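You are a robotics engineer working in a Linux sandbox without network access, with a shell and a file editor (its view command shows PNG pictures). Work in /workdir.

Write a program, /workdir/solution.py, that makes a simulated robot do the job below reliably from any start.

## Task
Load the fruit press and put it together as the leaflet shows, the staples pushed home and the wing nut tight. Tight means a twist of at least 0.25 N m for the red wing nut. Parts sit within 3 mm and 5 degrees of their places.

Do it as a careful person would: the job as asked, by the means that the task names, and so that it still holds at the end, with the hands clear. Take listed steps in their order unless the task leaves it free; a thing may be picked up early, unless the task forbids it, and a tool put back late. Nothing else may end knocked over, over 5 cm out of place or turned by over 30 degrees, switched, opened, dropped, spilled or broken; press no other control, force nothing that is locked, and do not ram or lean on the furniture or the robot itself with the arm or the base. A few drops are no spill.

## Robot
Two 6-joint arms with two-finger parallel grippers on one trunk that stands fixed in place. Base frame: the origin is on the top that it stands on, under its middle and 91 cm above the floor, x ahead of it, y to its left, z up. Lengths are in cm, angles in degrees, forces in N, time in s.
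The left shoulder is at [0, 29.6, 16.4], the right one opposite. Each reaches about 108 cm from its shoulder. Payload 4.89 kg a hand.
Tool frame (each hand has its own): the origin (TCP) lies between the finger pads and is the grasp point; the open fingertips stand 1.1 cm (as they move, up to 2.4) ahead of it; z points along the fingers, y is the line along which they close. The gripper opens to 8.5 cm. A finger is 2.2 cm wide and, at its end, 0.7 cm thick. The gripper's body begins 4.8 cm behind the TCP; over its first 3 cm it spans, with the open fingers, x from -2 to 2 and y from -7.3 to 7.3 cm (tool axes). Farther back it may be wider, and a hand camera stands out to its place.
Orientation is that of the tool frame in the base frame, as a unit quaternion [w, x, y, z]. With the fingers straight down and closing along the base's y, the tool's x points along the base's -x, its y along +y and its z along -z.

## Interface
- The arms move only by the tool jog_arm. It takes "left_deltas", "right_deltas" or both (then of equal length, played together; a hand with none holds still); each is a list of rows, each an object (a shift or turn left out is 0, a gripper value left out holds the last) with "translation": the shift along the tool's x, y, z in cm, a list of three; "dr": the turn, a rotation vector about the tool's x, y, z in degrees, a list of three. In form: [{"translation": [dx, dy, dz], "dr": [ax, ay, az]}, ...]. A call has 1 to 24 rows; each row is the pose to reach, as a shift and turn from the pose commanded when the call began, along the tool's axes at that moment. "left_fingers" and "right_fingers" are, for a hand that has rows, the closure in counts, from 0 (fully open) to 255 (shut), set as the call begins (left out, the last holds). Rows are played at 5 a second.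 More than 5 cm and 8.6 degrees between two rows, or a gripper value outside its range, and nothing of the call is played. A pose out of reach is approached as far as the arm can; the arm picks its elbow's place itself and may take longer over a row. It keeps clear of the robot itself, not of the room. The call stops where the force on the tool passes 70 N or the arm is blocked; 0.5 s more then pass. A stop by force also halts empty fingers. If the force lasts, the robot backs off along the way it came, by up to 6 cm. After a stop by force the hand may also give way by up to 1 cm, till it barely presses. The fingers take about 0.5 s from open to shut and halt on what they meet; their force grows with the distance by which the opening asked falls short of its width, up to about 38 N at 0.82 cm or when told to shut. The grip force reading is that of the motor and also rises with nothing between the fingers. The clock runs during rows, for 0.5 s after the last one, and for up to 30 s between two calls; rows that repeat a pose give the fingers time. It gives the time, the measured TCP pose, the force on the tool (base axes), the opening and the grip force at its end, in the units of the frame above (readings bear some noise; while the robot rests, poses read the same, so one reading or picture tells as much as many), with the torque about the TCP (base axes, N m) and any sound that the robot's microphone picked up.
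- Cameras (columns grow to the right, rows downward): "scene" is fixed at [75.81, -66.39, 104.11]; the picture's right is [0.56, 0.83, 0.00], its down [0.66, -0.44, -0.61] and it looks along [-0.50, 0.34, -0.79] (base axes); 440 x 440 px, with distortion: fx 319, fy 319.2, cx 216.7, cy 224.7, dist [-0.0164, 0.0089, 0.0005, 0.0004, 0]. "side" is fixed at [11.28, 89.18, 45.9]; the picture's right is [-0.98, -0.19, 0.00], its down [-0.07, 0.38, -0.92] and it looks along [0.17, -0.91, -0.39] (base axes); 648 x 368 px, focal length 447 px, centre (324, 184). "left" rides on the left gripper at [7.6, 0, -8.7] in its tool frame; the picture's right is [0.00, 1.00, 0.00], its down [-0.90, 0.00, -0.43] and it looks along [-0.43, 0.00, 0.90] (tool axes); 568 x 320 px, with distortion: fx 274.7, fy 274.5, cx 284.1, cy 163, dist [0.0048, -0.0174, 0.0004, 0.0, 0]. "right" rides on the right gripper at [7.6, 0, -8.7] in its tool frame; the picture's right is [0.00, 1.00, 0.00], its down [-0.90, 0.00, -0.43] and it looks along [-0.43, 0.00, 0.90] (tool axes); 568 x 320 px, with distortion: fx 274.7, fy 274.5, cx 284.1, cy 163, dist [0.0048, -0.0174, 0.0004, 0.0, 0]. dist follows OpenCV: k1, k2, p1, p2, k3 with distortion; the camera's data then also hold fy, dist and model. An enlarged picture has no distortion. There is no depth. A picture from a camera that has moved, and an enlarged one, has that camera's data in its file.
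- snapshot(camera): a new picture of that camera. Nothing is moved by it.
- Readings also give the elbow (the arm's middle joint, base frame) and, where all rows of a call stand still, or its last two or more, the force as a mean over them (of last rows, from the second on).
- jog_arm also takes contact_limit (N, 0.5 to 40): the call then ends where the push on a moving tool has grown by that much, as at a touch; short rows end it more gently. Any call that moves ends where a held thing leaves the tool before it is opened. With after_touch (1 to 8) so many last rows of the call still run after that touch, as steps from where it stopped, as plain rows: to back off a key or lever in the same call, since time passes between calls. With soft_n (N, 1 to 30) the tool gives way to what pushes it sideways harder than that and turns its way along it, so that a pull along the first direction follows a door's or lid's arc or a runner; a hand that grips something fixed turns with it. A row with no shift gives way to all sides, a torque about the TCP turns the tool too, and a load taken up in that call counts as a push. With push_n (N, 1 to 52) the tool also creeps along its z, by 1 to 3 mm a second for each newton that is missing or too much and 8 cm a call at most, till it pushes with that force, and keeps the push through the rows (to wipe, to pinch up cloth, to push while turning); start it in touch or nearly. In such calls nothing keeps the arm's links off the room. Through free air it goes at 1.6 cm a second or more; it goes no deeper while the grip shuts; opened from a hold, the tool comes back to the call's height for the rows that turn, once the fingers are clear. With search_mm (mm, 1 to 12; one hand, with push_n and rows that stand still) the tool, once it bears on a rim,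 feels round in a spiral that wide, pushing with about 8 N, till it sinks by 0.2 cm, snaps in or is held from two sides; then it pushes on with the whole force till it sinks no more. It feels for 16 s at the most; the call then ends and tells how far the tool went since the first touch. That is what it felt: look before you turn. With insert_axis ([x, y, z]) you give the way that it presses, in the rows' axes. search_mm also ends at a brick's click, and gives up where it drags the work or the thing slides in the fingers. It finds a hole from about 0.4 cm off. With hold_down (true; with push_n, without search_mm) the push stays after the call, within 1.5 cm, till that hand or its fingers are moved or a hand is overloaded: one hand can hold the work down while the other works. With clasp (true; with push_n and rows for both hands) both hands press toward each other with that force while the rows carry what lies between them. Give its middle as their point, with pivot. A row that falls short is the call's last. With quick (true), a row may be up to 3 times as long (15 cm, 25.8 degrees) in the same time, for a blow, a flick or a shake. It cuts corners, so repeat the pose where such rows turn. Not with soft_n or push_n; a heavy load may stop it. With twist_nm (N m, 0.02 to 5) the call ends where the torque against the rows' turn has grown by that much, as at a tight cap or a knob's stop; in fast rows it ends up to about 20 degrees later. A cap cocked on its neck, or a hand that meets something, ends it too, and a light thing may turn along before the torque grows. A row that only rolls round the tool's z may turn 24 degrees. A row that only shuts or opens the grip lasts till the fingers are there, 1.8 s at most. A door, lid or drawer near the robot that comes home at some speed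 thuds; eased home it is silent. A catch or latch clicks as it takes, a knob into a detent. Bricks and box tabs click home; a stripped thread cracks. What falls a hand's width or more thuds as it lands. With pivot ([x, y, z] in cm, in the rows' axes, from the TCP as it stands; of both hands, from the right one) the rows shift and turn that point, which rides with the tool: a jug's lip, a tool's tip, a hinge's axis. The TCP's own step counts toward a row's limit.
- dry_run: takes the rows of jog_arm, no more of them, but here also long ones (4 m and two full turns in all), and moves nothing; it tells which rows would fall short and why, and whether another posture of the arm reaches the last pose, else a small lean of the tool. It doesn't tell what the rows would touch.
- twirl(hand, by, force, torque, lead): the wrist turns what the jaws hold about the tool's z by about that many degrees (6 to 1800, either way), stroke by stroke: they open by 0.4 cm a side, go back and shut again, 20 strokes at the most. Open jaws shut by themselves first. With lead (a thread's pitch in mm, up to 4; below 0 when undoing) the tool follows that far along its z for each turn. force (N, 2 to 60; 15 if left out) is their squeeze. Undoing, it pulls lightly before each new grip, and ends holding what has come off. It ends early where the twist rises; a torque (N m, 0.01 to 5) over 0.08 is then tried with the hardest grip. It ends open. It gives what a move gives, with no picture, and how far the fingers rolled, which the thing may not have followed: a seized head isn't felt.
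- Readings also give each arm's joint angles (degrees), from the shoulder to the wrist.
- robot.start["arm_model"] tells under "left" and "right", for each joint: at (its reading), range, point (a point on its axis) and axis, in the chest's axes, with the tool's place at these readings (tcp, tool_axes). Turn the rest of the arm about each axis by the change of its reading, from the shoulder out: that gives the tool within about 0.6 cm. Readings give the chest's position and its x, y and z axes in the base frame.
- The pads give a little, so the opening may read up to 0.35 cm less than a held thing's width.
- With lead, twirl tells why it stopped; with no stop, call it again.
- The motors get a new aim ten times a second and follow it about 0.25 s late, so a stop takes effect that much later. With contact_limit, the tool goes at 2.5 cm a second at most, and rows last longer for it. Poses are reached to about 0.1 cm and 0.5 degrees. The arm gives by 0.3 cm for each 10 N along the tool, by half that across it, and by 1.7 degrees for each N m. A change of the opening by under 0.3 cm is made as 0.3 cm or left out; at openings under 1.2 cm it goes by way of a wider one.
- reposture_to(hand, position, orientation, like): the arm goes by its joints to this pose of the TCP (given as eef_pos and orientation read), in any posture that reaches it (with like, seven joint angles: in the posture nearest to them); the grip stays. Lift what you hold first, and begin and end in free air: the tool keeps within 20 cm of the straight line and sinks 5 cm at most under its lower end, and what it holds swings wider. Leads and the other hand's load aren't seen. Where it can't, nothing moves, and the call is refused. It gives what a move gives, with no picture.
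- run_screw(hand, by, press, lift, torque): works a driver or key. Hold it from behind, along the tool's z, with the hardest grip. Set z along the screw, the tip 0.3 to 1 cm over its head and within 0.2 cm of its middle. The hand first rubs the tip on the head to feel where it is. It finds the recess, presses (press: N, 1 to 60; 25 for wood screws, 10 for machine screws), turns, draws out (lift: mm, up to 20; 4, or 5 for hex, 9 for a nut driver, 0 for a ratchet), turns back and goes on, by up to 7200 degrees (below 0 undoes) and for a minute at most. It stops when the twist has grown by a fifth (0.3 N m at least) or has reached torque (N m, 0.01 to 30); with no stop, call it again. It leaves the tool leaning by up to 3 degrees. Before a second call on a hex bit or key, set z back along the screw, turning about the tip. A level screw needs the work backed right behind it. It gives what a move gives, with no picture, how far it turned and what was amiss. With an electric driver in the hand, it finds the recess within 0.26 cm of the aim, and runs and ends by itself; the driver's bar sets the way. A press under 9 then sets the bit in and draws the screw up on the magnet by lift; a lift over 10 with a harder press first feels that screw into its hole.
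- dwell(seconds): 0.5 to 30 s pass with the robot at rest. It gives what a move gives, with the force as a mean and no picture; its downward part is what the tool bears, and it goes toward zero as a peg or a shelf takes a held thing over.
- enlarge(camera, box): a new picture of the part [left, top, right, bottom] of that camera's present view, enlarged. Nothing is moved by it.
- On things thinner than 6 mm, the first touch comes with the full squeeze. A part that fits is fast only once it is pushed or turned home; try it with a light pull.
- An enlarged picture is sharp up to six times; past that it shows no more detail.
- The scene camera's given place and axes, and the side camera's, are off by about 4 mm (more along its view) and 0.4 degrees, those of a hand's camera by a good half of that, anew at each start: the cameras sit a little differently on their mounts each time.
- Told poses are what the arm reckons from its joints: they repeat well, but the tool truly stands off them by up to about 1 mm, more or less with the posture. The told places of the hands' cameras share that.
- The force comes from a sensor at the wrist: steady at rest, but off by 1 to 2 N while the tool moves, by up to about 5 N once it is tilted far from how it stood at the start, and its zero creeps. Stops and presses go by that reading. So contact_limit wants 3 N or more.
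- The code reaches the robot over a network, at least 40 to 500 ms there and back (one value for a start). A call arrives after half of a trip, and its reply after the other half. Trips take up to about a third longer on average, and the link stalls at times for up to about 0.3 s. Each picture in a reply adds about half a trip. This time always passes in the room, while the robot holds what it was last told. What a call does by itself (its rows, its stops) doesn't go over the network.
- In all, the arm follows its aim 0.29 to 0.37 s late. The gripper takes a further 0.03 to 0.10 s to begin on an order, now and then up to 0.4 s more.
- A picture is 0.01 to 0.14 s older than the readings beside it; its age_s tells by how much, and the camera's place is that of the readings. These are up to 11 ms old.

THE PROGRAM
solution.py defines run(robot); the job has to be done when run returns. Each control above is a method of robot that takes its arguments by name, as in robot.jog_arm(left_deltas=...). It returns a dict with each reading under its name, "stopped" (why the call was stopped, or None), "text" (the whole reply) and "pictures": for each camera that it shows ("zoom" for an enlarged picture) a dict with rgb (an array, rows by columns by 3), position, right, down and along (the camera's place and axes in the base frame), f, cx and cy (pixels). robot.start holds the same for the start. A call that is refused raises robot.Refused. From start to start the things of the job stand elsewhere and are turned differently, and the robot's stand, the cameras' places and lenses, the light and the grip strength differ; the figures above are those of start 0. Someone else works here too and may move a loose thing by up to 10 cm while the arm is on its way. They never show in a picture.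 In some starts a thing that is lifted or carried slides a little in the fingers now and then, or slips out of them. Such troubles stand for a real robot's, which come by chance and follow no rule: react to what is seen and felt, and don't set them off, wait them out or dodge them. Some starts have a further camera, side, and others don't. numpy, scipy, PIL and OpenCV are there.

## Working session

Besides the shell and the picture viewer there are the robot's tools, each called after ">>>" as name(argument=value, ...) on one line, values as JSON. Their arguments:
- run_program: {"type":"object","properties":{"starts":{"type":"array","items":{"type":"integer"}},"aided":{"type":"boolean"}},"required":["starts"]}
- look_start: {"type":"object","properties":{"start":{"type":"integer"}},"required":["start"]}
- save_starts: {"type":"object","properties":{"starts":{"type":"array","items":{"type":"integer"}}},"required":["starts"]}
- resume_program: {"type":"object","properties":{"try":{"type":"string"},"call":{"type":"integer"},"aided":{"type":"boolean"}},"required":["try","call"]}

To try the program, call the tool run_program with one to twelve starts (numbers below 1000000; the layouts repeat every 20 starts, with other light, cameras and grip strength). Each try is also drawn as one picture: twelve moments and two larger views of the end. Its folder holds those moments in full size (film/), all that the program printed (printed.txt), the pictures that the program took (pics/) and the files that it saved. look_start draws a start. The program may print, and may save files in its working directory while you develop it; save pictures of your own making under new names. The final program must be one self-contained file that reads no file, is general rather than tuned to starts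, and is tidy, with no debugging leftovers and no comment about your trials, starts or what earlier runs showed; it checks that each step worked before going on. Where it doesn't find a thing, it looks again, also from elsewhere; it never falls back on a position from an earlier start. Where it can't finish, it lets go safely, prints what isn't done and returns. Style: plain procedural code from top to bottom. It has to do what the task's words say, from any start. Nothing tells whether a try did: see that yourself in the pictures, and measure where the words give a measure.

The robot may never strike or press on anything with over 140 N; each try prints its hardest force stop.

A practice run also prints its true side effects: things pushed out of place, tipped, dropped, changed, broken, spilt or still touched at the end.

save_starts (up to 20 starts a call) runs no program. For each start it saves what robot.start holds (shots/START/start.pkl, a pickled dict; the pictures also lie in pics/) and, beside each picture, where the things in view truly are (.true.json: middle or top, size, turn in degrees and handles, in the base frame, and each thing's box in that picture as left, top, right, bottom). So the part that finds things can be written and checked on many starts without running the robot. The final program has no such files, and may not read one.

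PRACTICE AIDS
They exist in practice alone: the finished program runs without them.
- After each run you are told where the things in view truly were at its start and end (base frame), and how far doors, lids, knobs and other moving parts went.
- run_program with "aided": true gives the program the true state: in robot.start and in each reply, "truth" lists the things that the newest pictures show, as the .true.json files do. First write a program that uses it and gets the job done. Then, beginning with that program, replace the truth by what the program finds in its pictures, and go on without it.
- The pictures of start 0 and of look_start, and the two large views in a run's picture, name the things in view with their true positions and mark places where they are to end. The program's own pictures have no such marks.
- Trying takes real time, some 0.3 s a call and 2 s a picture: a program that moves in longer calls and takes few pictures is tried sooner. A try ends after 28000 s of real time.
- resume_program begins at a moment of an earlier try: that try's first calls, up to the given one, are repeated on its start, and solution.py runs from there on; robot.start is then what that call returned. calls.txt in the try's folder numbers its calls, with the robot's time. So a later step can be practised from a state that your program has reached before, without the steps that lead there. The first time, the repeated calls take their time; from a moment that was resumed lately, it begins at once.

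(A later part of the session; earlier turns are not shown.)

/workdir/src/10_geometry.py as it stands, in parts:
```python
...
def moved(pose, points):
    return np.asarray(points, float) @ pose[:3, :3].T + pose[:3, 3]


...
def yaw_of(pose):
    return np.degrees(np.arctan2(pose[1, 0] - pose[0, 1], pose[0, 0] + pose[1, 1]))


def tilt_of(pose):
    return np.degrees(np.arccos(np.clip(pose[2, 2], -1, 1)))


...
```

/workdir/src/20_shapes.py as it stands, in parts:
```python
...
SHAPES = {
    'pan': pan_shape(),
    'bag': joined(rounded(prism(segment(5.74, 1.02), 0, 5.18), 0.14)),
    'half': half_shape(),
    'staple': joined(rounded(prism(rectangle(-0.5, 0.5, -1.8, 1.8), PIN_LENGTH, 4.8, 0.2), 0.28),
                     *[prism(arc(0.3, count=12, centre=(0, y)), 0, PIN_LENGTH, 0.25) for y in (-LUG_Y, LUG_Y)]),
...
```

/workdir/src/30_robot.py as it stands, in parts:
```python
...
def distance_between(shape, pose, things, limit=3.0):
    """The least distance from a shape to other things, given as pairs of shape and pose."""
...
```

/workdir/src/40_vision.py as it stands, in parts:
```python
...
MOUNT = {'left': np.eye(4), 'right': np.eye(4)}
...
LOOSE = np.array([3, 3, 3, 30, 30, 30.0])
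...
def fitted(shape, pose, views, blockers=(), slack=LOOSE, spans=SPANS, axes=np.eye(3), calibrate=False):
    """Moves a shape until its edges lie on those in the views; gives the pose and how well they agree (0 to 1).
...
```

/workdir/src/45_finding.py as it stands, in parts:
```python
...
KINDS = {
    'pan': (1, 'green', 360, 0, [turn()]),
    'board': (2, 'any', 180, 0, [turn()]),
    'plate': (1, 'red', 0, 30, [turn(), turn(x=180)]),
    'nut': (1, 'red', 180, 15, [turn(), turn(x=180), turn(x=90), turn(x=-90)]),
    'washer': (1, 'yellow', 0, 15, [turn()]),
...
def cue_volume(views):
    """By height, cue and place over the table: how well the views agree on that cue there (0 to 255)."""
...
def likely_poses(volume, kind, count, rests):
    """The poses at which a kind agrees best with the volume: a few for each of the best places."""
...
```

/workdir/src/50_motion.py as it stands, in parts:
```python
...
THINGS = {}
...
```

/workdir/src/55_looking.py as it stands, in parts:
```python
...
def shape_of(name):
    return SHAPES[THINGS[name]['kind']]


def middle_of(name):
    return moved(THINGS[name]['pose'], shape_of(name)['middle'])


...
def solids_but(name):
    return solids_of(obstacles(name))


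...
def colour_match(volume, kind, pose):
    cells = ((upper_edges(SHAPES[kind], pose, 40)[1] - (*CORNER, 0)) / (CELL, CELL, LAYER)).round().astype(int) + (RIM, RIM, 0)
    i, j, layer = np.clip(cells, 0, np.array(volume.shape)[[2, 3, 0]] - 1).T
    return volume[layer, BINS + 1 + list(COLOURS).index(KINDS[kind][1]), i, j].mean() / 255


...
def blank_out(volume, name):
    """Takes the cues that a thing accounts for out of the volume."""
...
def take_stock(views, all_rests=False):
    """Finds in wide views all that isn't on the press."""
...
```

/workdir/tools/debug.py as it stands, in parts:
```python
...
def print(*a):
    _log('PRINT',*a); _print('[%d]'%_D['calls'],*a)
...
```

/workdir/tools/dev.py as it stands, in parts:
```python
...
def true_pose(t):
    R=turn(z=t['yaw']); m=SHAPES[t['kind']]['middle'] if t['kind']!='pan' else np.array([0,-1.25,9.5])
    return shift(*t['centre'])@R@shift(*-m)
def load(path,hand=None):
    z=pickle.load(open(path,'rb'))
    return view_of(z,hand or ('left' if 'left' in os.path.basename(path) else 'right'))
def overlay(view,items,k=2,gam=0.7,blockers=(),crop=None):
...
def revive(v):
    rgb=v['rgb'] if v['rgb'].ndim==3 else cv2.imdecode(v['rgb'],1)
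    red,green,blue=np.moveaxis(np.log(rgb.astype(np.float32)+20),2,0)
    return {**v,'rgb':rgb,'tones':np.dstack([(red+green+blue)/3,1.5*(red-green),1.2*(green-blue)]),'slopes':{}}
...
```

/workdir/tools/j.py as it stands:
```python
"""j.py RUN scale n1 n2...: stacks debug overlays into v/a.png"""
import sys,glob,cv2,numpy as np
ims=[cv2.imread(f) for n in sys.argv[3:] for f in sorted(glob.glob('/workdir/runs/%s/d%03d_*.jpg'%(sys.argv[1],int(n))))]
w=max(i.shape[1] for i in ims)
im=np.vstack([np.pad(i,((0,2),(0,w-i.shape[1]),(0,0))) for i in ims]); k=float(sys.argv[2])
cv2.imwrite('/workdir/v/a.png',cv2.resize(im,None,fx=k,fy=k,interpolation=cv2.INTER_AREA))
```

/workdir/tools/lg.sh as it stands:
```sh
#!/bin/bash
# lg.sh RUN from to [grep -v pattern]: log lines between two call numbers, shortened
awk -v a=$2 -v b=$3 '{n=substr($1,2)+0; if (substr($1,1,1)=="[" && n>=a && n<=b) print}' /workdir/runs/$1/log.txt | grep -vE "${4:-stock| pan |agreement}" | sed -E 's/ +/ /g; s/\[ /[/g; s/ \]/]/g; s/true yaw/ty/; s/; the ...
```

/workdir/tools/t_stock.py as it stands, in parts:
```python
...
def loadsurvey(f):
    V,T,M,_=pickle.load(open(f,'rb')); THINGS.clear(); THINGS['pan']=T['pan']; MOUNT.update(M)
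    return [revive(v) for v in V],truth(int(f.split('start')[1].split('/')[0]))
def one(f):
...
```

>>> run_program(starts=[45,46,47,48,49,50,53,54,55,56,58,59], aided=true)

```text
start 45: the simulator could not run this start; take another

start 46: the simulator could not run this start; take another

start 47: the simulator could not run this start; take another

start 48: the simulator could not run this start; take another

start 49: the simulator could not run this start; take another

start 50: the simulator could not run this start; take another

start 53: the simulator could not run this start; take another

start 54: the simulator could not run this start; take another

start 55: the program ran to its end; ended at 1136 s after 411 calls; force stops 0; side effects: none; picture: runs/012_start55/film.png
truly, at the start (base frame, cm): fruit press pan middle [35.0, -1.5, 9.5], turned -90.0 degrees; press basket half middle [49.9, 32.8, 5.1], turned -151.0 degrees; basket staple middle [26.3, 33.5, 4.0], turned -88.0 degrees; apple pulp bag middle [45.4, -24.5, 3.8], turned -90.0 degrees; half moon board middle [29.2, -19.7, 2.6], turned -95.0 degrees; pressing block middle [44.3, 16.3, 2.4], turned -16.0 degrees; press basket half middle [35.5, 29.4, 5.5], turned -88.0 degrees; basket staple middle [26.1, 38.5, 4.0], turned -88.0 degrees; apple pulp bag middle [46.2, -39.2, 3.8], turned 40.0 degrees; half moon board middle [12.8, -25.6, 1.4], turned 138.0 degrees; pressing block middle [19.5, 26.6, 2.0], turned 117.0 degrees; pressure plate middle [19.7, -39.2, 2.2], turned 110.0 degrees; brass thrust washer middle [33.5, -41.9, 2.2], turned -90.0 degrees; red wing nut middle [33.5, -35.1, 2.7], turned 0.0 degrees; fruit press leaflet middle [64.0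, -5.2, 13.3], turned -92.0 degrees; beech press board middle [36.4, 29.4, 1.9], turned -88.0 degrees
truly, at the end (base frame, cm): fruit press pan middle [35.0, -1.5, 9.5], turned -90.0 degrees; press basket half middle [53.9, 29.0, 5.0], turned -146.0 degrees; basket staple middle [26.3, 33.5, 4.0], turned -88.0 degrees; apple pulp bag middle [39.5, -1.5, 6.6], turned -89.0 degrees; half moon board middle [29.2, -19.7, 2.6], turned -95.0 degrees; pressing block middle [44.3, 16.3, 2.4], turned -16.0 degrees; press basket half middle [32.6, -1.5, 8.3], turned 90.0 degrees; basket staple middle [26.1, 38.5, 4.0], turned -88.0 degrees; apple pulp bag middle [32.9, -1.5, 6.6], turned 90.0 degrees; half moon board middle [12.8, -25.6, 1.4], turned 138.0 degrees; pressing block middle [19.5, 26.6, 2.0], turned 117.0 degrees; pressure plate middle [19.7, -39.2, 2.2], turned 110.0 degrees; brass thrust washer middle [33.5, -41.9, 2.2], turned -90.0 degrees; red wing nut middle [33.5, -35.1, 2.7], turned 0.0 degrees
[154] the half 1 has been moved
[154] there is no clear way for the left arm
[240] a half is not to be seen
[286] a half is not to be seen
[328] a half is not to be seen
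[366] a half is not to be seen
[408] a half is not to be seen
[411] not done: half, staple, moon, block, plate, washer, nut

start 56: the program ran to its end; ended at 1538 s after 702 calls; force stops 0; side effects: none; picture: runs/012_start56/film.png
truly, at the start (base frame, cm): fruit press pan middle [37.5, -1.6, 9.5], turned -88.0 degrees; press basket half middle [50.4, 33.5, 5.5], turned -54.0 degrees; basket staple middle [26.8, 31.4, 4.0], turned -89.0 degrees; apple pulp bag middle [14.8, -14.9, 2.6], turned 61.0 degrees; half moon board middle [25.3, -24.8, 2.6], turned -91.0 degrees; pressing block middle [15.9, 28.9, 1.2], turned 9.0 degrees; press basket half middle [36.0, 27.0, 5.5], turned -89.0 degrees; basket staple middle [26.8, 36.4, 4.0], turned -89.0 degrees; apple pulp bag middle [38.2, -19.9, 3.8], turned 26.0 degrees; half moon board middle [24.4, -39.5, 2.6], turned 88.0 degrees; pressing block middle [14.3, 13.8, 1.2], turned 84.0 degrees; pressure plate middle [52.4, -40.4, 1.9], turned 30.0 degrees; brass thrust washer middle [33.6, -42.1, 2.2], turned -91.0 degrees; red wing nut middle [33.7, -35.3, 2.7], turned -1.0 degrees; fruit press leaflet middle [63.0, -1.5, 13.3], turned -90.0 degrees; dark press board middle [35.3, -31.7, 1.6], turned -91.0 degrees
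truly, at the end (base frame, cm): fruit press pan middle [37.5, -1.6, 9.5], turned -88.0 degrees; press basket half middle [42.3, -1.7, 8.3], turned -89.0 degrees; basket staple middle [38.6, 6.4, 11.7], turned 90.0 degrees; half moon board middle [35.2, -1.7, 10.6], turned 91.0 degrees; pressing block middle [38.7, -3.9, 13.2], turned -88.0 degrees; press basket half middle [35.1, -1.7, 8.3], turned 91.0 degrees; basket staple middle [38.9, -9.9, 11.7], turned 88.0 degrees; apple pulp bag middle [35.2, -1.7, 6.6], turned 92.0 degrees; half moon board middle [42.1, -1.6, 10.6], turned -89.0 degrees; pressing block middle [38.7, 0.7, 13.2], turned -88.0 degrees; pressure plate middle [38.7, -1.6, 15.6], turned -31.0 degrees; brass thrust washer middle [38.6, -1.6, 17.0], turned -179.0 degrees; red wing nut middle [38.7, -1.6, 18.7], turned 39.0 degrees
[702] the press is put together

start 58: the program ran to its end; ended at 1142 s after 514 calls; force stops 0; side effects: none; picture: runs/012_start58/film.png
truly, at the start (base frame, cm): fruit press pan middle [35.3, 2.1, 9.5], turned -90.0 degrees; press basket half middle [44.6, 31.1, 5.5], turned -124.0 degrees; basket staple middle [22.9, 33.0, 4.0], turned -90.0 degrees; apple pulp bag middle [44.8, -34.2, 3.8], turned 31.0 degrees; half moon board middle [19.4, -20.7, 2.6], turned 149.0 degrees; pressing block middle [18.0, 2.8, 1.2], turned -28.0 degrees; press basket half middle [32.1, 28.6, 5.5], turned -90.0 degrees; basket staple middle [22.9, 38.0, 4.0], turned -90.0 degrees; apple pulp bag middle [42.9, -20.1, 3.8], turned 142.0 degrees; half moon board middle [22.0, -45.4, 2.1], turned 117.0 degrees; pressing block middle [24.2, 22.4, 2.4], turned -175.0 degrees; pressure plate middle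 [46.9, -46.7, 1.8], turned -167.0 degrees; brass thrust washer middle [30.9, -39.3, 2.2], turned -93.0 degrees; red wing nut middle [31.2, -32.5, 2.7], turned -3.0 degrees; fruit press leaflet middle [61.8, -3.4, 13.3], turned -90.0 degrees; dark press board middle [32.9, -29.0, 1.6], turned -93.0 degrees
truly, at the end (base frame, cm): fruit press pan middle [35.3, 2.1, 9.5], turned -90.0 degrees; press basket half middle [40.2, 1.9, 8.3], turned -90.0 degrees; basket staple middle [22.9, 33.0, 4.0], turned -90.0 degrees; apple pulp bag middle [33.2, 2.1, 6.6], turned 90.0 degrees; half moon board middle [19.4, -20.7, 2.6], turned 149.0 degrees; pressing block middle [18.0, 2.8, 1.2], turned -28.0 degrees; press basket half middle [33.0, 2.2, 8.3], turned 90.0 degrees; basket staple middle [36.5, -6.2, 11.7], turned -94.0 degrees; apple pulp bag middle [39.9, 2.1, 6.6], turned -90.0 degrees; half moon board middle [22.0, -45.4, 2.1], turned 117.0 degrees; pressing block middle [24.2, 22.4, 2.4], turned -175.0 degrees; pressure plate middle [46.9, -46.7, 1.8], turned -167.0 degrees; brass thrust washer middle [30.9, -39.3, 2.2], turned -93.0 degrees; red wing nut middle [31.2, -32.5, 2.7], turned -3.0 degrees
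[272] the staple 1 does not sit well
[312] the staple 1 does not sit well
[355] the staple 1 does not sit well
[394] the staple 1 does not sit well
[433] the staple 1 does not sit well
[472] the staple 1 does not sit well
[511] the staple 1 does not sit well
[514] not done: staple, moon, block, plate, washer, nut

start 59: the simulator could not run this start; take another
```

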